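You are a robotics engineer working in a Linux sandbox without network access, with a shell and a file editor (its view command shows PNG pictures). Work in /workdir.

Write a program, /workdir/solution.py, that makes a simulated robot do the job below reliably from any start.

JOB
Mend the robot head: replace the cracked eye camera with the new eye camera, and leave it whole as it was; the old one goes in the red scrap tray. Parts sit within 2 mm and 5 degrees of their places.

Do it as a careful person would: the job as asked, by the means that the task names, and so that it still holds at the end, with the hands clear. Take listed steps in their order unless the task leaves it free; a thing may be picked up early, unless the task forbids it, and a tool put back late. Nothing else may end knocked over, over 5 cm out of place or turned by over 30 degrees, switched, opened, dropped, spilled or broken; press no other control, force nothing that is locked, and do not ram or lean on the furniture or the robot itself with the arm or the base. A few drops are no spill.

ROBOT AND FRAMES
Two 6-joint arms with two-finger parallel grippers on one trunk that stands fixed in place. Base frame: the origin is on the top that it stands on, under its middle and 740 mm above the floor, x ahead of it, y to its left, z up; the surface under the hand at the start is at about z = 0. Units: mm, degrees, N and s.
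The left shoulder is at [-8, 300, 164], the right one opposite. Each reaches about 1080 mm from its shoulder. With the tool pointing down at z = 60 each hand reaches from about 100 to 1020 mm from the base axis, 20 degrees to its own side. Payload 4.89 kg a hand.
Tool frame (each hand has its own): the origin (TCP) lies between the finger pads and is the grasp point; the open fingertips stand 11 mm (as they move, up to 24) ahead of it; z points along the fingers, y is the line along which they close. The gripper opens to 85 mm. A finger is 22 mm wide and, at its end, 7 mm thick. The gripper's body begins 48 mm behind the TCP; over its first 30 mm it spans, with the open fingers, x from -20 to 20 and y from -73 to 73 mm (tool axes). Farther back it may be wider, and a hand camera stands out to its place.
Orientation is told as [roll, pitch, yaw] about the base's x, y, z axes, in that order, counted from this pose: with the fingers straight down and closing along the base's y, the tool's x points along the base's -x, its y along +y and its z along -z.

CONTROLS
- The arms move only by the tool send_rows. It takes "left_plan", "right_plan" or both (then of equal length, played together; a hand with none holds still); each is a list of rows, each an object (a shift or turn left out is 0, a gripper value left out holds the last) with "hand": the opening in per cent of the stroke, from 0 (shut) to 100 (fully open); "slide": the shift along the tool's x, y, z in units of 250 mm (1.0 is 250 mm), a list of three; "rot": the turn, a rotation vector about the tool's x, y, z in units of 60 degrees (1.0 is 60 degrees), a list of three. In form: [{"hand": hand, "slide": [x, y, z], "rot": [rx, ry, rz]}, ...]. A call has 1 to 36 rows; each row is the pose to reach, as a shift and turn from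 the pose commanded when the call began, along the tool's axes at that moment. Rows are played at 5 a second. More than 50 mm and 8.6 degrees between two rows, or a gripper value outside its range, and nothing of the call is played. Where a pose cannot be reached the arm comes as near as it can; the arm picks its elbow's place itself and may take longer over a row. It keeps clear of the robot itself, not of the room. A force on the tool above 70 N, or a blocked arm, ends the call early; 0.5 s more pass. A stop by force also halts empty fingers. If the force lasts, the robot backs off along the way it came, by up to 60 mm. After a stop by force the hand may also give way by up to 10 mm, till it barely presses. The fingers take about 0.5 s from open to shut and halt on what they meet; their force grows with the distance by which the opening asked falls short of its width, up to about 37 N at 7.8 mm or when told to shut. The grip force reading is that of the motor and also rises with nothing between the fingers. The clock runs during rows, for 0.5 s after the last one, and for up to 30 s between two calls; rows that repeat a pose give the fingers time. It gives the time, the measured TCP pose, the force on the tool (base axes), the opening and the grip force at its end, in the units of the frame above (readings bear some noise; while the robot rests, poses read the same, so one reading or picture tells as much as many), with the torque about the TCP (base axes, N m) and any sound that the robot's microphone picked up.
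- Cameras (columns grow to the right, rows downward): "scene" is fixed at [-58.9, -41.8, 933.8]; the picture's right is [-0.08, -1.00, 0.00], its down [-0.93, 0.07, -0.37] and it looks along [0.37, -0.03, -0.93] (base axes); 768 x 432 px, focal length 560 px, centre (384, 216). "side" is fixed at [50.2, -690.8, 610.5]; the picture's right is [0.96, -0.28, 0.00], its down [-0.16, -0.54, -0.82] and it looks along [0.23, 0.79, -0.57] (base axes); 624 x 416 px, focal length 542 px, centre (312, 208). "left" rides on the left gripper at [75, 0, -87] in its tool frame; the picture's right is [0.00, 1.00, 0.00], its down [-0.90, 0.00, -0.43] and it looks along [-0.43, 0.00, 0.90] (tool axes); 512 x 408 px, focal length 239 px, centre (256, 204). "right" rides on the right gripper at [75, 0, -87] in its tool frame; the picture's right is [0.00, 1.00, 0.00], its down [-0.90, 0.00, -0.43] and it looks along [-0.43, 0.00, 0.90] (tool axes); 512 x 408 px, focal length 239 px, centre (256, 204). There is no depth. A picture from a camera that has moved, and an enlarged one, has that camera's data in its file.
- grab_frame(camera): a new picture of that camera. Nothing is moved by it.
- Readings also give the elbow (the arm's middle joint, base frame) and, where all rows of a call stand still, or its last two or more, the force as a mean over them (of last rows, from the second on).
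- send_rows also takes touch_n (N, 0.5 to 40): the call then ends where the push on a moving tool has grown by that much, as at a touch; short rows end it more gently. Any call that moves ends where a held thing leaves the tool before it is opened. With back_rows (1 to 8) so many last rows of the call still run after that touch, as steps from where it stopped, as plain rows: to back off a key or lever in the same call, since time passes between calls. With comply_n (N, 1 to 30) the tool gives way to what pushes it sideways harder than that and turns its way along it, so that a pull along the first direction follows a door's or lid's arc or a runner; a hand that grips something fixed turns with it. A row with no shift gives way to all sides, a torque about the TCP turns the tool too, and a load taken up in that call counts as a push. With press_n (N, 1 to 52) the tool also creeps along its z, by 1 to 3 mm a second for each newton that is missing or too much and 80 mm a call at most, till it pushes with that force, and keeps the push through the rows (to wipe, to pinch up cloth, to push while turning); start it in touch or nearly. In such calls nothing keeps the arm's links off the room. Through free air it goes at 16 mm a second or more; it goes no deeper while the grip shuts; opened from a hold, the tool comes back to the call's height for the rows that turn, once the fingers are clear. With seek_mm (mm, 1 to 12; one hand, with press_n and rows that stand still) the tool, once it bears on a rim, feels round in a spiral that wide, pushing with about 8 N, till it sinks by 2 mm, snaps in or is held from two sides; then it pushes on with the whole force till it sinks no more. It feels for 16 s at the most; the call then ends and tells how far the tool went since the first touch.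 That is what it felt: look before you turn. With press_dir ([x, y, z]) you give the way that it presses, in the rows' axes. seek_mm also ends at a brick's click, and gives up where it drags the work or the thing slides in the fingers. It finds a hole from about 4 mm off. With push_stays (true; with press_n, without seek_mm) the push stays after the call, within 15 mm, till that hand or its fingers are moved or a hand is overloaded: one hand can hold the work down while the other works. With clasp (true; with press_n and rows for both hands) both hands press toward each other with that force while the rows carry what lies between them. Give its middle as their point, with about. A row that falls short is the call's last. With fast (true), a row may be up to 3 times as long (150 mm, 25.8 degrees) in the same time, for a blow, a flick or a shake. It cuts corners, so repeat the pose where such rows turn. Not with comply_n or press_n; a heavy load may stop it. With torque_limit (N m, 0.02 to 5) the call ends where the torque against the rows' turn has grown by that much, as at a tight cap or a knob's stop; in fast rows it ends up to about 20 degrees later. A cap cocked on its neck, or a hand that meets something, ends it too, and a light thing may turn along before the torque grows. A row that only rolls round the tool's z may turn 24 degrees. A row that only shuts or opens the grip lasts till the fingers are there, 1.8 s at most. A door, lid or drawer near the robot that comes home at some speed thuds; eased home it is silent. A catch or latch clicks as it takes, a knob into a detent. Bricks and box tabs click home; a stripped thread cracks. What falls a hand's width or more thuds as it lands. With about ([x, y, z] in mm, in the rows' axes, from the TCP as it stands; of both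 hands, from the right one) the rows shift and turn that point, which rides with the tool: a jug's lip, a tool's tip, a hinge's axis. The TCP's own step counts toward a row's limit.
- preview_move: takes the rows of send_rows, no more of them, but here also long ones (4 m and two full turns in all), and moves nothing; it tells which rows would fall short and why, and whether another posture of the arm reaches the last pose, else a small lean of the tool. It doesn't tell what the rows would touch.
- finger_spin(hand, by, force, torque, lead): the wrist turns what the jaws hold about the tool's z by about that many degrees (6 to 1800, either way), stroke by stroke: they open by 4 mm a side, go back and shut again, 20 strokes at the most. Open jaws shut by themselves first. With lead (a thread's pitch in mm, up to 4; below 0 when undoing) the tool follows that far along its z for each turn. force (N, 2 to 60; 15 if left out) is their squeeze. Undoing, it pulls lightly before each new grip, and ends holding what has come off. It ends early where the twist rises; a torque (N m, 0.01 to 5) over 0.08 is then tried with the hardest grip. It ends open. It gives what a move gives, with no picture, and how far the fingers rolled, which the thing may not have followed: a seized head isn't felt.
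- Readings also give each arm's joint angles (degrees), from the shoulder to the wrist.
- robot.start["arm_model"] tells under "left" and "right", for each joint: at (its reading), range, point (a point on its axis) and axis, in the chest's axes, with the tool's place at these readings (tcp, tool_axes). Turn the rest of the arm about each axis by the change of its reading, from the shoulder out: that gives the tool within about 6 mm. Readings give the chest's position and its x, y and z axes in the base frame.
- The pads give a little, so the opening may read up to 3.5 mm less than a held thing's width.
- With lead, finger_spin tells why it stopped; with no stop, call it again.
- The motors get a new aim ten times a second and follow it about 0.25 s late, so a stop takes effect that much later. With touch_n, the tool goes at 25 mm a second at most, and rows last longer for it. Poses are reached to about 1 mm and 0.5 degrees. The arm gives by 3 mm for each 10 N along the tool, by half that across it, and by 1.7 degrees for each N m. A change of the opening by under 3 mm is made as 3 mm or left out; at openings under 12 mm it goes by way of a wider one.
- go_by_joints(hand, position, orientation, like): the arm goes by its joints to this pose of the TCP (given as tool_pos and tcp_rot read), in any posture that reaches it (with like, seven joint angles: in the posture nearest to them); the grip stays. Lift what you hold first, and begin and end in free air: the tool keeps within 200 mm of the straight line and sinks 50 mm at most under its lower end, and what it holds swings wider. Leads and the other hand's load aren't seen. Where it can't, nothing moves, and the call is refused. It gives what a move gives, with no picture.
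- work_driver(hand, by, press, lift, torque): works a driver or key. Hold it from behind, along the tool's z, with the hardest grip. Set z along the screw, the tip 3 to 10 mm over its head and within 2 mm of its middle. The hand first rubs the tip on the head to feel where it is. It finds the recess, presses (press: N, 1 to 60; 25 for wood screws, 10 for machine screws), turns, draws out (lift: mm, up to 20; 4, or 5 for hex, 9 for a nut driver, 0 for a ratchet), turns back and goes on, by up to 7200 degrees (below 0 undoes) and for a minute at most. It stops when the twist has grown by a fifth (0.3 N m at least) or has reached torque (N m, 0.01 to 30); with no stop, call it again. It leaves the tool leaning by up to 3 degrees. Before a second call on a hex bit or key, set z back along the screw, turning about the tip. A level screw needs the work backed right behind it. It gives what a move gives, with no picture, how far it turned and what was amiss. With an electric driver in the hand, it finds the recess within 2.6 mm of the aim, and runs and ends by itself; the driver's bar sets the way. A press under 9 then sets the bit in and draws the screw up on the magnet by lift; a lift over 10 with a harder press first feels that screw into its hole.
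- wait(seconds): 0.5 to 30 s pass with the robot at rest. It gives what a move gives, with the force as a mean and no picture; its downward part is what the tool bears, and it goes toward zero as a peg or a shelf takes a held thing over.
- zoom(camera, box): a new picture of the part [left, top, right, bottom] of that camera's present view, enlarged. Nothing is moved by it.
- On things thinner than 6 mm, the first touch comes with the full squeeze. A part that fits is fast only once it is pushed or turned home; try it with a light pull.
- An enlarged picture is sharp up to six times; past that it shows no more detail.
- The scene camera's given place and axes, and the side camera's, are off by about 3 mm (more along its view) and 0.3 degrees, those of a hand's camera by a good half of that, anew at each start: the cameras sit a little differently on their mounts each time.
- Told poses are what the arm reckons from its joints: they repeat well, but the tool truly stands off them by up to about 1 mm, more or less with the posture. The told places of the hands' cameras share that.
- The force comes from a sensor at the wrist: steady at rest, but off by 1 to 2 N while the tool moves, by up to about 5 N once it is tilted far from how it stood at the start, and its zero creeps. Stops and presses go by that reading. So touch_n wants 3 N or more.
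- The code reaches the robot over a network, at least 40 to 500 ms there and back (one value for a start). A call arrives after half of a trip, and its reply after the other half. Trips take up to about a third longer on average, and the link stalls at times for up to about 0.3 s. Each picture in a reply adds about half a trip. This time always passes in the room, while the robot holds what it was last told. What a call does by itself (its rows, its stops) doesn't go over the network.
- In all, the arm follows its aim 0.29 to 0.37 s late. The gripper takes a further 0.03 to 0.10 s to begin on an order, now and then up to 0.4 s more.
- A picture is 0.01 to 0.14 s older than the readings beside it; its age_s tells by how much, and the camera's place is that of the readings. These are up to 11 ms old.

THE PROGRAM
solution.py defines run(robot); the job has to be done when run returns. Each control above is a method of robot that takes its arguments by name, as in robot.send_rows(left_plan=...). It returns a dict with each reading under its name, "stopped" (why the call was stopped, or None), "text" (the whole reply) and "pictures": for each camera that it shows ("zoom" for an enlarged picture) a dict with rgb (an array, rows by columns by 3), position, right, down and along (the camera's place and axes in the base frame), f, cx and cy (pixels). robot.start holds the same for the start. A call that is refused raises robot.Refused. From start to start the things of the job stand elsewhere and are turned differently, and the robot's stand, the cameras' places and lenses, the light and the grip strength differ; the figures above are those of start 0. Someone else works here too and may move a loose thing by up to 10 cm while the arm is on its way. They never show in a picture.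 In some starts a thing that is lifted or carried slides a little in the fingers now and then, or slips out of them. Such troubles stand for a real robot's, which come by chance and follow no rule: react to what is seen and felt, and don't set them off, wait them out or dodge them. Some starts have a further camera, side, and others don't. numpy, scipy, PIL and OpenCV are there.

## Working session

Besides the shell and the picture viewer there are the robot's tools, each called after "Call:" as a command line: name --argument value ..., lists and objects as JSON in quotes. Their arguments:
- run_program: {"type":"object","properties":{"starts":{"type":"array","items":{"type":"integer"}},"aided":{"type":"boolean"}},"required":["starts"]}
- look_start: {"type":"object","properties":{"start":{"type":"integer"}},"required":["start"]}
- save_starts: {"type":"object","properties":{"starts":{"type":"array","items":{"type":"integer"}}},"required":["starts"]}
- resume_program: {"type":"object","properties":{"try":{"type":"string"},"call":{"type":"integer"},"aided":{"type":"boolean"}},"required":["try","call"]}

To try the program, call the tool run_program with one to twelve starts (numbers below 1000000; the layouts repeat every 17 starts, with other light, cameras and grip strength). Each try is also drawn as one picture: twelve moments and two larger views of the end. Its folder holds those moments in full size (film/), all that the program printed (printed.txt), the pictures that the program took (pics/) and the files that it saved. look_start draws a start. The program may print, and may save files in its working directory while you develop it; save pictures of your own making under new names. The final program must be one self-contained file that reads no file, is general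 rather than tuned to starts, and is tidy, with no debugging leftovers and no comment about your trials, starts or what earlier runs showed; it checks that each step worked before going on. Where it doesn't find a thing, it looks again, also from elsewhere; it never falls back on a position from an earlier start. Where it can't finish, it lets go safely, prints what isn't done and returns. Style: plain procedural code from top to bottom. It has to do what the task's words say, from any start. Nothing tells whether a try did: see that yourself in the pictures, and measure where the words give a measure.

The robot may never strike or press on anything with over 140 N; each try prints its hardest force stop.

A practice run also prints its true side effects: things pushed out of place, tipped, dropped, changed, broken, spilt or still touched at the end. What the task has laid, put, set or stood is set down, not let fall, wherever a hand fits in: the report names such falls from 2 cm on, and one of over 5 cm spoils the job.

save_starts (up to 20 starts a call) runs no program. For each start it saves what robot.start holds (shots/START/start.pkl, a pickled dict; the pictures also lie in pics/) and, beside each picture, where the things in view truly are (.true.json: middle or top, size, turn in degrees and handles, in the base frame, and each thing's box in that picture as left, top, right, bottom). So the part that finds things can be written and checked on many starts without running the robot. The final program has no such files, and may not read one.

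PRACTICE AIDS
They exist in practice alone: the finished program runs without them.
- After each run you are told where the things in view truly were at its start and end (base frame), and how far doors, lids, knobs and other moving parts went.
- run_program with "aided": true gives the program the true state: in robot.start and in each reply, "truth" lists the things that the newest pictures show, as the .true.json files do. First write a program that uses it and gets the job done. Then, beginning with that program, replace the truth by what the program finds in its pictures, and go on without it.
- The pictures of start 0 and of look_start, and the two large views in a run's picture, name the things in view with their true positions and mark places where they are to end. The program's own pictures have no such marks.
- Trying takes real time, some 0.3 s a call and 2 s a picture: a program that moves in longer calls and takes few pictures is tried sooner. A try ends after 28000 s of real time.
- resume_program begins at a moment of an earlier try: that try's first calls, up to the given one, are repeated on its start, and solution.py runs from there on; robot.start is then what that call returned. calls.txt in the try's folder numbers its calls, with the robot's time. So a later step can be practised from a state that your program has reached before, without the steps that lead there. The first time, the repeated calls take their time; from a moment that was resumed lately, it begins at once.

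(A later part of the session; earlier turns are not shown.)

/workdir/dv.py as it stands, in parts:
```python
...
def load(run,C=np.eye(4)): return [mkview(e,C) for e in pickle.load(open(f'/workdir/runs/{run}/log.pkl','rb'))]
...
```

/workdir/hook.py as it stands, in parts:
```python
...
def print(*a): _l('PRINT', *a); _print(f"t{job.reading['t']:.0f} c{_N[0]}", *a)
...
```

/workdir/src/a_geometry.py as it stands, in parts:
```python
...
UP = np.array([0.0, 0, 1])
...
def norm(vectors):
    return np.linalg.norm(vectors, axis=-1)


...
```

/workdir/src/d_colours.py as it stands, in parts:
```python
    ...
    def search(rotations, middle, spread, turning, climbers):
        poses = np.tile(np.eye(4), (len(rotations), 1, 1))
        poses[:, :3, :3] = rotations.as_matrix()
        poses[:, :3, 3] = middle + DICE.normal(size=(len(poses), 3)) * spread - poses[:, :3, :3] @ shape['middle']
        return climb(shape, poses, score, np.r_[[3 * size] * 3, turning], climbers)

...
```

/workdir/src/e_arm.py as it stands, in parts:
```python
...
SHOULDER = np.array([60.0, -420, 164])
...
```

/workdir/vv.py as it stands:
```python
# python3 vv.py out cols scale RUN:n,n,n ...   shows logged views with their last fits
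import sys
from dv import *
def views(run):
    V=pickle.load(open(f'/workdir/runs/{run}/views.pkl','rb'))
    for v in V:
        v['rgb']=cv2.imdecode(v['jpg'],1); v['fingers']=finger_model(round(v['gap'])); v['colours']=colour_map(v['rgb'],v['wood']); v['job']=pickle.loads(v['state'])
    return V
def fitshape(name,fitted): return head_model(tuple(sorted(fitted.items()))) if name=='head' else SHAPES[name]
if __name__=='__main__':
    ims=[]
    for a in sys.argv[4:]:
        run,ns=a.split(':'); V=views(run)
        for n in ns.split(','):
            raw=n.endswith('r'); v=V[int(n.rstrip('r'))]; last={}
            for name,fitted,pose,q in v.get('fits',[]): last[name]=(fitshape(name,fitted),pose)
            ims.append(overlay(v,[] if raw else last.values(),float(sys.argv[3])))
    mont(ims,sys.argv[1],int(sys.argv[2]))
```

```bash
cd /workdir && cat src/i_job.py src/f_looking.py
```

```text
# ---------------------------------------------------------------- the job


def begin(robot):
    job.robot, job.reading, job.sounds = robot, robot.start, ''
    job.camera_offset, job.wood, job.force_zero = np.eye(4), None, np.zeros(3)
    job.places, job.last_seen, job.held = {}, {}, None
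    job.used_spots, job.bumps, job.dropped = [], [], False
    job.fitted = {'left ear': 'left ear', 'right ear': 'right ear', 'cap': 'cap',
                  'cracked eye': 'left eye', 'sound eye': 'right eye'}
    job.seat_of = {**job.fitted, 'new eye': 'left eye'}
    job.bare, job.wall = np.zeros((2, *CELLS.shape[:2]), bool)
    job.room = np.full(job.bare.shape, 1000.0)
    reset_aim()
    park_left_arm()
    move(tool_at((SURVEYS[0][0][0], job.aim[1, 3], CEILING), 0), 85)


def take_stock():
    survey()
    calibrate()


def make_handy(part):
    """Turns a loose part, setting it down in between, until it can be taken the way it goes into its seat."""
    for _ in range(5):
        if job.held is None:
            if grasp_for(part)[4] == READY:
                return
            pick_up(part)
        park()
    raise Mishap(f'the {part} could not be stood up')


def take_off(part):
    """Takes a part off the head and leaves it on the table, clear of the other things."""
    if part in job.fitted:
        pull_out(part)
    elif job.held is None:
        if part not in job.places:
            locate(part)
        skin = apply(job.places[part], SHAPES[part]['skin'])
        if min(distance_to(skin, *thing).min() for thing in things(part)) > 20:
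            return
        pick_up(part)
    park()


def tell_eyes_apart():
    """Sees which of the two eyes in the open head is the cracked one."""
    head = job.places['head']
    travel(viewpoint(apply(head, (0, -35, 95)), heading(head) + 90, 175, 0.42))
    measure_head()
    view = look(apply(job.places['head'], (0, -35, 95)), 75)
    scores = {seat: likeness(CRACKED_EYE, job.places['head'] @ SEATS[seat], [view])
              - likeness(GOOD_EYE, job.places['head'] @ SEATS[seat], [view]) for seat in ('left eye', 'right eye')}
    sound, cracked = sorted(scores, key=scores.get)
    if scores[cracked] - scores[sound] < 0.2:
        raise Mishap('the two eyes look alike')
    job.fitted.update({'cracked eye': cracked, 'sound eye': sound})
    job.seat_of.update({'cracked eye': cracked, 'new eye': cracked})


def in_tray(part):
    middle = apply(inverse(job.places['tray']) @ job.places[part], SHAPES[part]['middle'])
    return np.all(np.abs(middle) < (52, 37, 27))


def scrap_cracked_eye():
    part = 'cracked eye'
    if part in job.fitted:
        pull_out(part)
    elif job.held is None:
        job.places.pop(part, None)
        locate(part)
        fell, job.dropped = job.dropped, False
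        if in_tray(part) and not (fell and can_take(part, job.places[part], MOVABLE)):
            return
        pick_up(part)
    offsets = sorted(itertools.product((0, -25, 25), (0, -14, 14)), key=norm)
    spots = apply(job.places['tray'], np.c_[offsets, np.full(9, 4)])
    attitudes = [attitude for attitude in ATTITUDES['eye'] if lean_of(attitude @ inverse(job.grip)) < 70]
    leaning = [attitudes[0] @ turn(*lean) for lean in (('x', 25), ('y', 25), ('y', -25), ('x', -25))]
    set_down(*plan_rest(*(rest_choices(spots, [attitude]) for attitude in attitudes + leaning)), RED)
    if not in_tray(part):
        raise Mishap('the cracked eye is not in the tray')


def install(part):
    if part in job.fitted:
        measure_head()
        return check_seat(part)
    if job.held is None:
        make_handy(part)
        pick_up(part)
    put_in(part)


def lift_hand():
    """Gets the hand up to where it is free to travel, if need be by way of a step aside."""
    steps = [(*(far * circle(2)[k]), rise) for far in (60, 130, 240) for k in range(0, 24, 3) for rise in (25, 0)]
    for step in [(0, 0, 0)] + steps:
        aside = shift(*step) @ job.aim
        above = at_height(aside, cruise_height(aside))
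        middle = (*OPEN_SPACE, above[2, 3])
        if not any(step) or way_is_clear([job.aim, aside, above], things(), 2):
            if any(reachable([aside, above, last]) for last in (frame(middle, above[:3, :3]), tool_at(middle, 20))):
                for corner in (aside, above):
                    move(corner, step=10, free=False, touch_n=15)
                return


def recover():
    """Gets the hand up and clear after a mishap, and looks at everything anew."""
    if job.held is None and read_gap() < 5:
        set_fingers(20)
    lift_hand()
    survey()
    for part in ('cap', 'new eye', 'left ear', 'right ear'):
        if part in job.places:
            others = things(part) + carried(job.table_views[-1]['tool'])
            if likeness(SHAPES[part], job.places[part], job.table_views, others) < (-0.1 if job.held else 0.3):
                lose_track(part)
    for part in ('cap', 'new eye', 'left ear', 'right ear'):
        if lost(part) and part in job.last_seen:
            locate(part)


def keep_trying(step, *parts, tries=8):
    """Does a step, after each mishap anew.  Tells whether it got done."""
    for attempt in range(tries):
        try:
            if attempt:
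                recover()
            step(*parts)
            return True
        except (Mishap, job.robot.Refused) as mishap:
            print(f'Trouble: {mishap}.')
    return False


def put_down_here():
    """Lowers what the hand holds onto whatever lies under it, and lets go."""
    move(raised(job.aim, -job.aim[2, 3]), free=False, touch_n=4)
    let_go(job.width + 8)


def withdraw():
    """Leaves nothing in the hand, and the hand well above the table."""
    if job.held and not keep_trying(park, tries=1) and job.held:
        keep_trying(put_down_here, tries=1)
    lift_hand()
    travel(tool_at((280, -250, CEILING), 0), 85)


STEPS = [('find the head and the tray', take_stock),
         ('stand the new eye up', make_handy, 'new eye'),
         ('take the left ear off', take_off, 'left ear'),
         ('take the right ear off', take_off, 'right ear'),
         ('take the cap off', take_off, 'cap'),
         ('find out which eye is cracked', tell_eyes_apart),
         ('put the cracked eye in the tray', scrap_cracked_eye),
         ('plug the new eye in', install, 'new eye'),
         ('put the cap on', install, 'cap'),
         ('put the right ear on', install, 'right ear'),
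         ('put the left ear on', install, 'left ear')]


def run(robot):
    begin(robot)
    for number, (_, step, *parts) in enumerate(STEPS):
        if not keep_trying(step, *parts):
            print('Not done:', '; '.join(words for words, *_ in STEPS[number:]) + '.')
            break
    else:
        print('The head is mended and the cracked eye is in the tray.')
    keep_trying(withdraw, tries=1)
# ---------------------------------------------------------------- looking about

TABLE_LOW, TABLE_HIGH, CELL = np.array([40, -600]), np.array([640, 480]), 10
CELLS = np.stack(np.meshgrid(*map(np.arange, TABLE_LOW + CELL / 2, TABLE_HIGH, (CELL, CELL)), 0, indexing='ij'), -1)[:, :, 0]
SURVEYS = [[(265, -290, 0), (265, -70, 0), (265, 150, 0)],
           [(330, -400, 60), (330, -140, -50), (330, 100, 70), (300, 20, 140)]]
NEAR_VERTICAL = np.r_[3, 3, 1, np.radians([1.5, 1.5, 5])]


def look(point=None, size=None):
    """A view from the hand's camera; given a point, enlarged to so many mm round it."""
    if point is None:
        picture = job.robot.grab_frame(camera='right')['pictures']['right']
    else:
        pixel, depth = project(dict(camera=read_tool() @ MOUNT, centre=np.array([256, 204]), f=239), point)
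        half = np.clip(239 * size / depth / 2, 34, 204) * np.array([512 / 408, 1])
        pixel = np.clip(pixel, half, (512, 408) - half)
        box = np.r_[pixel - half, pixel + half].round().astype(int).tolist()
        picture = job.robot.zoom(camera='right', box=box)['pictures']['zoom']
    axes = Rotation.from_matrix(np.c_[picture['right'], picture['down'], picture['along']]).as_matrix()
    camera, rgb = frame(picture['position'], axes), np.ascontiguousarray(picture['rgb'])
    if job.wood is None:
        pixels = rgb[:230].reshape(-1, 3).astype(float)
        job.wood = np.median(pixels[pixels[:, 0] - pixels[:, 2] >= np.median(pixels[:, 0] - pixels[:, 2]) - 15], 0)
    return dict(rgb=rgb, colours=colour_map(rgb, job.wood), camera=camera @ job.camera_offset, f=picture['f'],
                centre=np.array([picture['cx'], picture['cy']]), tool=camera @ inverse(MOUNT),
                fingers=finger_model(round(read_gap())))


def look_at(shape, pose):
    return look(apply(pose, shape['middle']), 2.3 * shape['radius'] + 12)


def viewpoint(point, yaw, height, slant=0.38, aside=0.0):
    """The tool pose at that height from which the camera sees the point a little before the fingers."""
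    depth = height + 87 - point[2]
    return tool_at((*point[:2], height), yaw) @ shift(depth * slant - 75, depth * aside, 0)


def view_choices(point, height, earlier, cover):
    """Tool poses from which the point shows, the best first; it should show otherwise than in the earlier views."""
    now, spots, choices = posture(job.aim)[1], point + 12 * np.vstack([np.eye(3), -np.eye(3)[:2]]), []
    cover = [thing for thing in cover if distance_to(spots, *thing).min() < 150]
    for yaw, slant, aside in itertools.product(range(-150, 211, 15), (0.38, 0.1, 0.6), (0, -0.45, 0.45)):
        tool = viewpoint(point, yaw, height, slant, aside)
        within, wrist_yaw, _ = posture(tool)
        eye = (tool @ MOUNT)[:3, 3]
        if within and abs(wrist_yaw - yaw) < 1:
            covers = [*cover, (finger_model(round(read_gap()) if job.held else 85), tool), *carried(tool)]
            blind = np.any([hidden(spots, eye, *thing) for thing in covers], axis=0).mean()
            rays = [norm(unit(eye - point) - unit(view['camera'][:3, 3] - point)) for view in earlier]
            turns = [apart(tool, view['tool'])[1] for view in earlier]
            cramped = max(250 - norm(tool[:2, 3] - SHOULDER[:2]), 0) + max(190 - norm(tool[:2, 3]), 0)
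            choices.append((400 * blind - 500 * min(rays + [0.43]) - 2 * min(turns + [75]) + 2 * cramped
                            + abs(yaw - now) + 0.3 * abs(yaw - 20) + 300 * abs(slant - 0.38) + 200 * abs(aside), tool))
    for _, tool in sorted(choices, key=lambda choice: choice[0]):
        if clearance(spheres_at(tool, 85), things() + [(ROBOT, np.eye(4))]) > 8:
            yield tool


def look_around(point, size, heights, cover):
    """Views of the point, past the things that may cover it, from as many sides as there are heights."""
    views = []
    for height in heights:
        tool = first_reachable(view_choices(point, height, views, cover), lambda tool: [tool])
        if tool is not None:
            travel(tool, None if job.held else 85)
            views.append(look(point, size))
    return views


def views_of_head(size):
    return look_around(apply(job.places['head'], (0, -10, 100)), size, (CEILING, 205, 240, 205), [])


def table_colours(view):
    """The colour that the view shows at each cell of the table, known things left out."""
    pixels, depth = project(view, CELLS)
    colours = colours_without(view, things() + carried(view['tool']) + [(ROBOT, np.eye(4))], 4)
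    return np.where(depth > 1, colours_at(colours, pixels), UNSEEN)


def map_table(views):
    """Notes where the table is bare, and how far each cell lies from unknown things, small ones and large ones."""
    seen = np.array([table_colours(view) for view in views])
    job.bare = job.bare | (seen == WOOD).any(0)
    job.elbow_room = CELL * ndimage.distance_transform_edt(np.isin(seen, (WOOD, UNSEEN)).all(0))
    wall = ndimage.binary_opening(~job.bare & (seen != UNSEEN).any(0), np.ones((3, 3)))
    patches, _ = ndimage.label(wall)
    job.wall = (job.wall | (wall & (np.bincount(patches.ravel())[patches] > 60))) & ~job.bare
    job.wall[-1] = True
    job.room = CELL * (ndimage.distance_transform_edt(~job.wall) - ndimage.distance_transform_edt(job.wall))


def wall_distance(points):
    cells = ((points[:, :2] - TABLE_LOW) // CELL).astype(int).clip(0, np.array(job.room.shape) - 1)
    return job.room[cells[:, 0], cells[:, 1]]


def upright(pose):
    return shift(*pose[:2, 3], 0) @ turn('z', heading(pose))


def track(name, views, spread=RESTING, reaches=(4, 2.5, 1.5, 1), least=0.6):
    """Measures a large thing anew near its last pose.  Tells whether it is there."""
    others = things(name) + carried(views[-1]['tool'])
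    if name == 'head' and lost('cap'):
        others.append((CAP, job.places['head'] @ SEATS['cap']))  # It may have fallen back onto the head.
    pose, quality = best_fit(shape_of(name), [upright(job.places[name])], views, spread, reaches, others)
    if quality >= least:
        job.places[name] = pose
    return quality >= least


def track_part(part, least):
    """Measures a loose part anew from where the hand is.  Tells whether it is there."""
    shape, pose = SHAPES[part], job.places[part]
    poses = [pose, pose @ NODDING] if kind_of(part) == 'eye' and tilt(pose) < 8 else [pose]
    view = look(np.mean([apply(pose, shape['middle']) for pose in poses], axis=0), 2.3 * shape['radius'] + 20)
    pose, quality = best_fit(shape, poses, [view], NEAR_VERTICAL, (4, 3, 2, 1.3, 1), things(part))
    if quality >= least:
        job.places[part] = pose
    return quality >= least


def find_large(name, views):
    """Finds a large thing that stands upright in views of the table."""
    if name in job.places and track(name, views, reaches=(6, 4, 2.5, 2)):
        return True
    pose, quality = find_upright(shape_of(name), views, (70, -540), (640, 400), carried(views[-1]['tool']))
    if quality > 0.55:
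        job.places[name] = pose
    return quality > 0.55


def survey(thorough=False):
    """Looks over the table, from further places if need be, and finds the large things."""
    job.table_views = views = []
    for places in SURVEYS:
        tools = [tool_at((x, y, CEILING), yaw) for x, y, yaw in places]
        for tool in tools[::-1] if job.aim[1, 3] > -70 else tools:
            if route(tool):
                travel(tool, None if job.held else 85)
                views.append(look())
        if not views:
            continue
        found = {name: find_large(name, views) for name in ('head', 'tray', 'board', 'leaflet')}
        if found['head'] and found['tray'] and not thorough:
            break
    if not views:
        raise Mishap('the arm cannot get to a view of the table')
    map_table(views)
    for name in ('head', 'tray'):
        if not found[name]:
            raise Mishap(f'the {name} is not to be seen')


def calibrate():
    """Measures the head from several sides, and with it how the camera sits on its mount."""
    views = views_of_head(165)
    pose, offset, support = fit_with_mount(shape_of('head'), upright(job.places['head']), views)
    if len(views) < 3 or support < 0.65:
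        raise Mishap('the head could not be measured')
    job.places['head'], job.camera_offset = pose, job.camera_offset @ offset
    for view in job.table_views:
        view['camera'] = view['camera'] @ offset
    for name in ('tray', 'board'):
        find_large(name, job.table_views)


def stray_map(shape, view):
    """For each pixel, how much there is round it of the shape's colours that no known thing accounts for."""
    scale = view['f'] / (view['camera'][2, 3] - 30)
    seen = colours_without(view, [(ROBOT, np.eye(4)), *carried(view['tool']), *only('leaflet')], 2)[1:-1, 1:-1]
    stray = np.zeros(seen.shape, np.float32)
    telling = [colour for colour in np.unique(shape['colours']) if colour != LIGHT or shape is CAP]
    for colour in np.flatnonzero(AGREEMENT[telling].max(0) > 0.7):
        grey = colour in (DARK, DIM, LIGHT)
        explained = AGREEMENT[painted(view, things(), None if grey else colour), colour] > (0.4 if grey else 0.2)
        stray[(seen == colour) & ~grown(explained, round(2.5 * scale))] = 1 if grey else 3
    patches, _ = ndimage.label(stray)
    stray[np.bincount(patches.ravel())[patches] > 5 * (shape['radius'] * scale) ** 2] = 0
    stray = cv2.blur(stray, (round(shape['radius'] * scale),) * 2)
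    return np.pad(np.where(seen == UNSEEN, np.nan, stray), 1, constant_values=np.nan)


def stray_points(shape, views):
    """Places on the table or on the known things where such a shape may lie, each with a score; the best first."""
    tops = [apply(pose, thing['skin'][thing['normals'][:, 2] > 0.7]) for thing, pose in things('leaflet')]
    points = np.vstack([CELLS[(job.room > 0) & (CELLS[..., 0] < BACK_WALL - 20)], *tops]) + 0.45 * shape['radius'] * UP
    points = points[np.min([distance_to(points, *thing) for thing in things()], axis=0) > 4]
    amounts = np.array([colours_at(stray_map(shape, view), project(view, points)[0]) for view in views])
    points, amounts = points[(amounts > 0.1).any(0)], amounts[:, (amounts > 0.1).any(0)]
    for view, amount in zip(views, amounts):
        for thing in things():
            amount[hidden(points, view['camera'][:3, 3], *thing)] = np.nan
    scores = np.nansum(np.sqrt(amounts.clip(0, 1)) - 0.3, axis=0) / (np.isfinite(amounts).sum(0) + 0.5)
    best = []
    for number in np.argsort(-scores):
        if scores[number] > 0.08 and all(norm(points[number] - other) > 1.3 * shape['radius'] for other, _ in best):
            best.append((points[number], scores[number]))
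    return best


def free_seats(part, point):
    """The poses that the part would have in those empty seats of its kind that lie near the point."""
    seats = [job.places['head'] @ pose for seat, pose in SEATS.items()
             if kind_of(seat) == kind_of(part) and seat not in job.fitted.values()]
    return [seat for seat in seats if norm(apply(seat, SHAPES[part]['middle']) - point) < 1.3 * SHAPES[part]['radius']]


def examine(part, point):
    """Looks at the point from three sides for the part.  Tells whether it is there."""
    shape = SHAPES[part]
    height = max(cruise_height(tool_at(point, 0)), 170)
    views = look_around(point, 3.5 * shape['radius'], [height] * 3, things() + [(ROBOT, np.eye(4))])
    if len(views) < 2:
        return False
    for name in ('head', 'board', 'tray', 'leaflet'):
        if name in job.places and distance_to([point], shape_of(name), job.places[name])[0] < shape['radius']:
            track(name, views, NEAR_VERTICAL * (1, 1, 0.3, 0.1, 0.1, 0.2), (4, 2, 1.3), 0.7)
    pose, quality = find_loose(shape, views, point, things(), free_seats(part, point))
    if quality > (0.66 if part == 'cap' else 0.74):
        job.places[part] = pose
    return part in job.places


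def locate(part):
    """Finds a part that lies loose: in the last views of the table, in close views of the head, or in new ones."""
    hint, tried = job.last_seen.get(part, job.places.get('board', job.places['head'])[:3, 3]), []
    for attempt, least in enumerate((0.3, 0.2, 0.15)):
        if attempt == 2:
            survey(thorough=True)
        if part in job.places:
            return
        views = views_of_head(230) if attempt == 1 else job.table_views
        strays = [(point, score - norm((point - hint)[:2]) / 3000) for point, score in stray_points(SHAPES[part], views)
                  if score > least and all(norm(point - other) > 15 for other in tried)]
        for point, _ in sorted(strays, key=lambda stray: -stray[1])[:3]:
            if examine(part, point):
                return
            tried.append(point)
    raise Mishap(f'the {part} is not to be seen')


def lose_track(part):
    job.last_seen[part] = apply(job.places.pop(part), SHAPES[part]['middle'])
    return job.last_seen[part]


def measure_head():
    if not track('head', [look(apply(job.places['head'], (0, -15, 95)), 150)]):
        raise Mishap('the head is not where it was')


def head_without(part):
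    return head_model(tuple(sorted(pair for pair in job.fitted.items() if pair[0] != part))), job.places['head']


def check_seat(part):
    """Makes sure that the part shows in its seat."""
    seat = job.places['head'] @ SEATS[job.fitted[part]]
    view = look_at(SHAPES[part], seat)
    pose, quality = best_fit(SHAPES[part], [seat], [view], SEATED, (2, 1.3, 1), [head_without(part)])
    if quality < 0.6 or np.any(np.array(apart(pose, seat)) > (3, 5)):
        del job.fitted[part]
        job.last_seen[part] = seat[:3, 3]
        raise Mishap(f'the {part} is not in its seat')


def measure_grip():
    """Measures how the held part sits between the fingers."""
    shape = SHAPES[job.held]
    view = look_at(shape, read_tool() @ job.grip)
    spread = IN_HAND * (1, 1, 1, 1, 1, 8 if job.held == 'cap' else 1)
    tool = view['tool']

    def fitted(starts):
        return best_fit(shape, starts, [view], spread, (3, 2, 1.3, 1, 0.7), (), tool[:3, :3])

    pose, quality = fitted([tool @ job.grip])
    if quality < 0.8:
        slid, better = fitted([tool @ shift(x, 0, 18 + z) @ turn('y', angle) @ shift(0, 0, -18) @ job.grip
                               for x in (-4, 0, 4) for z in (-4, 0, 4, 8) for angle in (-20, 0, 20)])
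        if better > quality + 0.08:
            pose, quality = slid, better
    if quality < 0.5:
        raise Mishap(f'the {job.held} cannot be made out between the fingers')
    job.grip = inverse(tool) @ pose
```

```bash
cd /workdir && cat probe.py; python3 - <<'E'
import pickle,collections,re
for s in (18,19,20):
    P=pickle.load(open(f'runs/021_start{s}/probe.pkl','rb'))
    c=collections.Counter(re.sub(r'[-\d.]+','N',p[2])[:260] for p in P)
    print(s,len(P))
    for k,v in c.most_common(8): print('  ',v,repr(k))
E
```

```text
def run(robot):
    import pickle
    begin(robot); move(tool_at((300, -220, 230), 20), 30)
    R = np.random.default_rng(int(robot.start['pictures']['right']['rgb'].sum()) % 1000); out = []
    while len(out) < 900:
        tw = R.uniform(0, 360); p = R.uniform((60, -470, 10), (330, 260, 130))
        T = shift(*p) @ turn('z', tw) @ turn('y', R.uniform(0, 60)) @ turn('z', R.uniform(-180, 180) - tw) @ DOWN
        if not posture(T)[0]: continue
        S = spheres_at(T, 30); c = (distance_to(S[:, :3], ROBOT, np.eye(4)) - S[:, 3]).min()
        if not -15 < c < 130: continue
        path = between(job.aim, at_height(T, 230), 150) + between(at_height(T, 230), T, 150)
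        if len(path) > 36: continue
        r = robot.preview_move(right_plan=rows_for(path, job.aim))
        out.append((T, path, r['text']))
    pickle.dump(out, open('probe.pkl', 'wb'))
18 900
   742 'every row is in reach'
   50 "right hand would fall short: row N (row N: the arm would meet the robot's body; short by N mm and N degrees; no clear posture reaches the last pose from here; it does with the tool turned by [N, N, N] degrees about the base axes)"
   12 'right hand would fall short: row N, N, N (row N: the arm would meet the other arm; short by N mm and N degrees; another posture of the arm reaches the last pose)'
   12 "right hand would fall short: row N, N (row N: the arm would meet the robot's body; short by N mm and N degrees; no clear posture reaches the last pose from here; it does with the tool turned by [N, N, N] degrees about the base axes)"
   10 "right hand would fall short: row N, N, N (row N: the arm would meet the robot's body; short by N mm and N degrees; no clear posture reaches the last pose from here; it does with the tool turned by [N, N, N] degrees about the base axes)"
   7 'right hand would fall short: row N, N (row N: the arm would meet the other arm; short by N mm and N degrees; another posture of the arm reaches the last pose)'
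   6 "right hand would fall short: row N (row N: the arm would meet the robot's body; short by N mm and N degrees; another posture of the arm reaches the last pose)"
   5 "right hand would fall short: row N, N (row N: the arm would meet the robot's body; short by N mm and N degrees; no clear posture reaches the last pose from here)"
19 900
   732 'every row is in reach'
   57 "right hand would fall short: row N (row N: the arm would meet the robot's body; short by N mm and N degrees; no clear posture reaches the last pose from here; it does with the tool turned by [N, N, N] degrees about the base axes)"
   13 "right hand would fall short: row N, N (row N: the arm would meet the robot's body; short by N mm and N degrees; no clear posture reaches the last pose from here; it does with the tool turned by [N, N, N] degrees about the base axes)"
   10 "right hand would fall short: row N, N (row N: the arm would meet the robot's body; short by N mm and N degrees; no clear posture reaches the last pose from here)"
   8 "right hand would fall short: row N, N, N (row N: the arm would meet the robot's body; short by N mm and N degrees; no clear posture reaches the last pose from here; it does with the tool turned by [N, N, N] degrees about the base axes)"
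   7 'right hand would fall short: row N, N, N, N (row N: the arm would meet the other arm; short by N mm and N degrees; another posture of the arm reaches the last pose)'
   6 "right hand would fall short: row N, N, N, N, N (row N: the arm would meet the robot's body; short by N mm and N degrees; no clear posture reaches the last pose from here)"
   6 'right hand would fall short: row N (row N: the arm would meet the other arm; short by N mm and N degrees; another posture of the arm reaches the last pose)'
20 900
   738 'every row is in reach'
   43 "right hand would fall short: row N (row N: the arm would meet the robot's body; short by N mm and N degrees; no clear posture reaches the last pose from here; it does with the tool turned by [N, N, N] degrees about the base axes)"
   15 "right hand would fall short: row N, N (row N: the arm would meet the robot's body; short by N mm and N degrees; no clear posture reaches the last pose from here; it does with the tool turned by [N, N, N] degrees about the base axes)"
   10 "right hand would fall short: row N, N, N (row N: the arm would meet the robot's body; short by N mm and N degrees; no clear posture reaches the last pose from here; it does with the tool turned by [N, N, N] degrees about the base axes)"
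   10 'right hand would fall short: row N, N (row N: the arm would meet the other arm; short by N mm and N degrees; another posture of the arm reaches the last pose)'
   6 'right hand would fall short: row N (row N: the arm would meet the other arm; short by N mm and N degrees; another posture of the arm reaches the last pose)'
   6 "right hand would fall short: row N, N, N, N, N (row N: the arm would meet the robot's body; short by N mm and N degrees; no clear posture reaches the last pose from here)"
   6 "right hand would fall short: row N (row N: the arm would meet the robot's body; short by N mm and N degrees; another posture of the arm reaches the last pose)"
```

```bash
cd /workdir && cat t6.py | head -40; cat > t14.py <<'E'
import pickle,re,collections,numpy as np
from t6 import *
D=[]
for s in (18,19,20):
    for T,path,text in pickle.load(open(f'runs/021_start{s}/probe.pkl','rb')):
        if 'every row' in text: rows=[]; why=''
        else:
            rows=[int(x) for x in re.match(r'right hand would fall short: row ([\d, ]+)',text).group(1).replace(',',' ').split()]
            why=re.search(r'\(row \d+: ([^;]*);',text).group(1)
        D.append((s,T,path,rows,why,text))
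print(collections.Counter(d[4] for d in D))
# pose-level dataset: every row up to and including the first failing
X=[];Y=[];W=[]
for s,T,path,rows,why,text in D:
    n=rows[0] if rows else len(path)+1
    for k,p in enumerate(path[:n],1):
        X.append(p);Y.append(k==n);W.append(why if k==n else '')
pickle.dump((np.array(X),np.array(Y),W),open('probe_set.pkl','wb'))
print(len(X),sum(Y))
for d in D[:400]:
    if d[3] and 'body' in d[4]: print(d[1][:3,3].round(),d[1][:3,2].round(2),len(d[2]),d[5][29:150])
E
python3 t14.py | head -40
```

```text
import sys
from vv import *
for _f in sorted(glob.glob('/workdir/src/[e-i]_*.py')): exec(compile(open(_f).read(),_f,'exec'))
import vv
def setup(V,n):
    vars(job).clear(); vars(job).update(V[n]['job'])
if __name__=='__main__':
  ims=[]
  for run,ns,part,drop in (('013_start14',[26,27,28],'new eye',0),('013_start14',list(range(35,42)),'new eye',0),('013_start9',[26,27,28],'right ear',0),('012_start3',[50,51,52],'cap',0),('013_start0',[10,11,12],'new eye',0),
        ('013_start7',[3,4,5,6],'new eye',0),('013_start7',[3,4,5,6],'left ear',0),('013_start7',[3,4,5,6],'left ear','left ear'),('013_start7',[3,4,5,6],'cap','cap'),('013_start1',[34,35],'cracked eye','cracked eye'),('013_start1',[34,35],'new eye',0)):
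    V=views(run); setup(V,ns[-1]+1); W=[V[n] for n in ns]
    if ns[0]==3:
        for v in W: v['camera']=v['camera']@job.camera_offset
    job.places.pop(part,None)
    if drop: job.fitted.pop(drop)
    P,q=find_upright(SHAPES['leaflet'],V[:3],(70,-540),(640,400)); job.places['leaflet']=P
    job.bare[:]=False; job.wall[:]=False; map_table(V[:3])
    t=time.time(); pts=stray_points(SHAPES[part],W)
    print(run,part,drop,[(np.round(p).tolist(),round(float(s),2)) for p,s in pts[:5]],round(time.time()-t,1))
    m=np.nan_to_num(stray_map(SHAPES[part],W[1]))[1:-1,1:-1]; im=W[1]['rgb'].copy(); im[...,1]=np.clip(im[...,1]+m*400,0,255); ims.append(cv2.resize(im,None,fx=.75,fy=.75))
  mont(ims,'m1.png',4)
Counter({'': 2212, "the arm would meet the robot's body": 373, 'the arm would meet the other arm': 115})
43555 488
[ 298. -118.  120.] [ 0.51  0.38 -0.77] 9 row 9 (row 9: the arm would meet the robot's body; short by 16.0 mm and 0.0 degrees; no clear posture reaches the last po
[  90. -295.   95.] [-0.48 -0.13 -0.87] 16 row 13, 14, 15, 16 (row 13: the arm would meet the robot's body; short by 13.0 mm and 5.0 degrees; no clear posture reach
[ 216. -378.  105.] [-0.42  0.29 -0.86] 18 row 18 (row 18: the arm would meet the robot's body; short by 114.0 mm and 0.0 degrees; no clear posture reaches the last
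[ 217. -112.   73.] [-0.1  0.6 -0.8] 17 row 17 (row 17: the arm would meet the robot's body; short by 9.0 mm and 0.0 degrees; no clear posture reaches the last p
[ 111. -233.  126.] [-0.1   0.21 -0.97] 17 row 15, 16, 17 (row 15: the arm would meet the robot's body; short by 10.0 mm and 6.0 degrees; no clear posture reaches t
[ 193. -368.  106.] [-0.44 -0.05 -0.89] 6 row 6 (row 6: the arm would meet the robot's body; short by 48.0 mm and 0.0 degrees; no clear posture reaches the last po
[ 209. -444.   57.] [ 0.09  0.52 -0.85] 12 row 6, 7, 8, 9, 10, 11, 12 (row 6: the arm would meet the robot's body; short by 25.0 mm and 6.0 degrees; no clear postur
[ 181. -321.   80.] [-0.06  0.01 -1.  ] 6 row 4, 5, 6 (row 4: the arm would meet the robot's body; short by 12.0 mm and 2.0 degrees; no clear posture reaches the l
[ 229. -351.   62.] [-0.   -0.03 -1.  ] 25 row 25 (row 25: the arm would meet the robot's body; short by 85.0 mm and 0.0 degrees; no clear posture reaches the last 
[ 131. -352.  108.] [ 0.1  -0.71 -0.7 ] 26 row 26 (row 26: the arm would meet the robot's body; short by 106.0 mm and 0.0 degrees; no clear posture reaches the last
[ 127. -363.   47.] [-0.16 -0.71 -0.68] 9 row 7, 8, 9 (row 7: the arm would meet the robot's body; short by 12.0 mm and 3.0 degrees; no clear posture reaches the l
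[ 190. -255.  109.] [-0.68  0.39 -0.62] 33 row 33 (row 33: the arm would meet the robot's body; short by 107.0 mm and 0.0 degrees; another posture of the arm reache
[ 218. -435.   94.] [-0.1  -0.09 -0.99] 14 row 13, 14 (row 13: the arm would meet the robot's body; short by 18.0 mm and 7.0 degrees; no clear posture reaches the l
[ 205. -383.   92.] [-0.11  0.26 -0.96] 27 row 20, 21, 22, 23, 24, 25, 26, 27 (row 20: the arm would meet the robot's body; short by 6.0 mm and 6.0 degrees; no clea
[ 175. -297.   59.] [-0.85  0.07 -0.53] 31 row 30, 31 (row 30: the arm would meet the robot's body; short by 57.0 mm and 0.0 degrees; another posture of the arm rea
[ 134. -191.   64.] [-0.53  0.6  -0.6 ] 14 row 12, 13, 14 (row 12: the arm would meet the robot's body; short by 9.0 mm and 4.0 degrees; no clear posture reaches th
[ 104. -321.   62.] [ 0.14 -0.67 -0.73] 16 row 15, 16 (row 15: the arm would meet the robot's body; short by 75.0 mm and 0.0 degrees; no clear posture reaches the l
[  90. -317.  125.] [ 0.11 -0.77 -0.63] 16 row 16 (row 16: the arm would meet the robot's body; short by 101.0 mm and 0.0 degrees; no clear posture reaches the last
[  70. -373.  124.] [-0.47  0.66 -0.58] 19 row 8, 9, 10, 11, 12, 13, 14, 15, 16, 17, 18, 19 (row 8: the arm would meet the robot's body; short by 12.0 mm and 4.0 de
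[ 243. -469.   81.] [-0.1   0.25 -0.96] 15 row 15 (row 15: the arm would meet the robot's body; short by 31.0 mm and 0.0 degrees; no clear posture reaches the last 
[ 136. -291.   75.] [-0.25  0.02 -0.97] 9 row 7, 8, 9 (row 7: the arm would meet the robot's body; short by 24.0 mm and 6.0 degrees; no clear posture reaches the l
[ 214. -464.   30.] [-0.2   0.14 -0.97] 29 row 28, 29 (row 28: the arm would meet the robot's body; short by 44.0 mm and 0.0 degrees; no clear posture reaches the l
[ 107. -227.  106.] [-0.52  0.26 -0.81] 23 row 20, 21, 22, 23 (row 20: the arm would meet the robot's body; short by 10.0 mm and 8.0 degrees; no clear posture reach
[ 242. -454.   24.] [-0.26 -0.26 -0.93] 14 row 14 (row 14: the arm would meet the robot's body; short by 10.0 mm and 0.0 degrees; no clear posture reaches the last 
[ 323. -348.  102.] [ 0.37  0.36 -0.86] 15 row 12, 13, 14, 15 (row 12: the arm would meet the robot's body; short by 6.0 mm and 4.0 degrees; no clear posture reache
[ 226. -237.   65.] [ 0.68 -0.36 -0.64] 24 row 24 (row 24: the arm would meet the robot's body; short by 15.0 mm and 0.0 degrees; no clear posture reaches the last 
[ 263. -418.  104.] [-0.12  0.63 -0.76] 16 row 16 (row 16: the arm would meet the robot's body; short by 111.0 mm and 0.0 degrees; another posture of the arm reache
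[ 174. -282.   56.] [-0.   -0.1  -0.99] 7 row 7 (row 7: the arm would meet the robot's body; short by 35.0 mm and 0.0 degrees; no clear posture reaches the last po
[ 220. -115.   84.] [ 0.7   0.21 -0.68] 24 row 24 (row 24: the arm would meet the robot's body; short by 41.0 mm and 0.0 degrees; no clear posture reaches the last 
[ 149. -171.   34.] [-0.38  0.42 -0.82] 27 row 27 (row 27: the arm would meet the robot's body; short by 8.0 mm and 0.0 degrees; no clear posture reaches the last p
[ 290. -425.   72.] [ 0.18  0.25 -0.95] 11 row 7, 8, 9, 10, 11 (row 7: the arm would meet the robot's body; short by 9.0 mm and 2.0 degrees; no clear posture reache
[ 266. -442.   62.] [-0.05  0.31 -0.95] 28 row 28 (row 28: the arm would meet the robot's body; short by 14.0 mm and 0.0 degrees; another posture of the arm reaches
[ 301. -441.  109.] [ 0.23  0.19 -0.95] 13 row 9, 10, 11, 12, 13 (row 9: the arm would meet the robot's body; short by 5.0 mm and 2.0 degrees; no clear posture reac
[ 175. -178.   59.] [-0.29  0.57 -0.77] 18 row 17, 18 (row 17: the arm would meet the robot's body; short by 28.0 mm and 0.0 degrees; no clear posture reaches the l
[ 195. -353.   68.] [-0.02 -0.01 -1.  ] 12 row 10, 11, 12 (row 10: the arm would meet the robot's body; short by 10.0 mm and 4.0 degrees; no clear posture reaches t
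[ 117. -327.   58.] [ 0.05 -0.86 -0.5 ] 22 row 21, 22 (row 21: the arm would meet the robot's body; short by 62.0 mm and 0.0 degrees; no clear posture reaches the l
[ 141. -358.  124.] [ 0.34 -0.75 -0.58] 15 row 15 (row 15: the arm would meet the robot's body; short by 85.0 mm and 0.0 degrees; no clear posture reaches the last 
[  96. -217.  101.] [-0.23  0.06 -0.97] 8 row 8 (row 8: the arm would meet the robot's body; short by 35.0 mm and 0.0 degrees; no clear posture reaches the last poException ignored on flushing sys.stdout:
BrokenPipeError: [Errno 32] Broken pipe
```

```bash
cd /workdir && cat > t15.py <<'E'
import pickle,numpy as np
from t6 import *
X,Y,W=pickle.load(open('probe_set.pkl','rb')); W=np.array(W)
def links(tool):
    along = tool[:3, 2]
    wrist = tool[:3, 3] - 242 * along - SHOULDER
    swing = np.arctan2(wrist[1], wrist[0]) - np.arcsin(min(135 / norm(wrist[:2]), 1))
    out, side = np.array([np.cos(swing), np.sin(swing), 0]), np.array([-np.sin(swing), np.cos(swing), 0])
    pitch = np.arctan2(-along @ out, -along[2])
    link = np.cos(pitch) * out - np.sin(pitch) * UP
    knuckle = wrist - 100 * link - 135 * side
    span = np.clip(norm(knuckle), 40, 816)
    lift = np.arctan2(knuckle @ out, knuckle[2]) - np.arccos((425 ** 2 + span ** 2 - 392 ** 2) / (850 * span))
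    elbow = 425 * (np.sin(lift) * out + np.cos(lift) * UP)
    return [SHOULDER+v for v in (wrist,wrist-100*link,knuckle,elbow)]+[side,out,[span,np.degrees(lift),along@side]]
L=np.array([links(T) for T in X]); pickle.dump(L,open('probe_links.pkl','wb'))
E
python3 t15.py; cat > t16.py <<'E'
import pickle,numpy as np
from numpy.linalg import norm
X,Y,W=pickle.load(open('probe_set.pkl','rb')); W=np.array(W); L=pickle.load(open('probe_links.pkl','rb'))
SH=np.array([60.,-420,164]); n=len(X)
wrist,w2,kn,el,side,out,misc=L.transpose(1,0,2)
def seg(p,a,b):
    d=b-a; t=np.clip(((p-a)*d).sum(-1)/np.maximum((d*d).sum(-1),1e-9),0,1); return norm(p-a-t[...,None]*d,axis=-1)
pts={f'tool{q}':(X@np.r_[q,1])[:,:3] for q in [(0,0,0),(0,0,-60),(0,0,-110),(0,0,-160),(0,0,-242),(75,0,-87),(90,0,-110),(0,55,-40),(0,-55,-40)]}
pts.update(w2=w2,kn=kn,el=el,fore=(kn+el)/2,upper=(SH+el)/2+135*side,w3=(w2+kn)/2)
C=lambda *v: np.broadcast_to(np.array(v,float),(n,3))
segs={'trunk':(C(0,0,0),C(0,0,900)),'scenepost':(C(-60,-40,0),C(-60,-40,900)),'rbase':(C(60,-420,0),C(60,-420,164)),'lbase':(C(60,420,0),C(60,420,164)),'fore':(kn,el),'kn':(kn,w2)}
for o in (0,70,135,-135):
    segs[f'upper{o}']=(SH+o*side,el+o*side); segs[f'sh{o}']=(SH+o*side,SH+0*side)
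F={(a,b):seg(p,*s) for a,p in pts.items() for b,s in segs.items()}
F['span','']=misc[:,0]; F['lift','']=misc[:,1]; F['-side','']=-abs(misc[:,2])
for kind in ("the arm would meet the robot's body",'the arm would meet the other arm'):
    pos=W==kind; neg=~Y; print(kind,pos.sum())
    if 'other' in kind:
        for k in np.flatnonzero(pos)[:12]: print(X[k][:3,3].round(),X[k][:3,2].round(2),wrist[k].round(),kn[k].round())
        break
    for it in range(9):
        best=None
        for k,f in F.items():
            th=np.sort(f[neg])[[0,2,6,15]]
            for t,fp in zip(th,(0,2,6,15)):
                sc=(f[pos]<t).sum()-1.5*fp
                if best is None or sc>best[0]: best=(sc,k,t,fp,(f[pos]<t).sum())
        print(best); m=F[best[1]]<best[2]; pos=pos&~m; neg=neg&~m
    print('left',pos.sum())
E
python3 t16.py
```

```text
the arm would meet the robot's body 373
(np.float64(98.5), ('tool(0, 0, 0)', 'sh135'), np.float64(110.1959940790224), 15, np.int64(121))
(np.float64(65.0), ('w2', 'upper0'), np.float64(194.6601008605518), 6, np.int64(74))
(np.float64(54.5), ('tool(0, 0, -60)', 'sh135'), np.float64(143.98554036449056), 15, np.int64(77))
(np.float64(18.0), ('upper', 'lbase'), np.float64(628.4802451191975), 2, np.int64(21))
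(np.float64(8.0), ('tool(0, 0, 0)', 'rbase'), np.float64(117.39822962381876), 2, np.int64(11))
(np.float64(6.0), ('tool(75, 0, -87)', 'upper135'), np.float64(105.71682344591854), 0, np.int64(6))
(np.float64(3.0), ('upper', 'lbase'), np.float64(633.045425351836), 2, np.int64(6))
(np.float64(2.0), ('tool(0, 0, -110)', 'upper135'), np.float64(148.54741025382418), 0, np.int64(2))
(np.float64(2.0), ('tool(75, 0, -87)', 'rbase'), np.float64(120.17870663032627), 0, np.int64(2))
left 53
the arm would meet the other arm 115
[198. 255. 230.] [-0.   -0.36 -0.93] [198. 343. 455.] [292. 209. 490.]
[290. 116. 230.] [-0.32 -0.51 -0.79] [368. 240. 422.] [431.  97. 483.]
[211. 195. 230.] [-0.73 -0.15 -0.66] [389. 232. 390.] [450.  90. 455.]
[220. 157. 230.] [-0.19 -0.29 -0.94] [265. 228. 457.] [338.  80. 492.]
[317. 164. 230.] [-0.27 -0.25 -0.93] [383. 225. 455.] [434.  69. 491.]
[255. 219. 230.] [-0.23 -0.23 -0.95] [310. 275. 459.] [379. 124. 490.]
[230.  98. 127.] [-0.38 -0.69 -0.61] [322. 265. 276.] [405. 142. 354.]
[261. 163. 230.] [-0.37 -0.24 -0.9 ] [352. 221. 447.] [409.  68. 489.]
[297. 191. 230.] [ 0.04 -0.18 -0.98] [288. 234. 468.] [354.  80. 481.]
[271. 219. 230.] [-0.22 -0.22 -0.95] [324. 272. 460.] [390. 120. 490.]
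[291. 233. 230.] [-0.04 -0.05 -1.  ] [302. 245. 471.] [366.  90. 478.]
[271. 229. 230.] [-0.75  0.01 -0.66] [452. 226. 390.] [499.  77. 450.]
```

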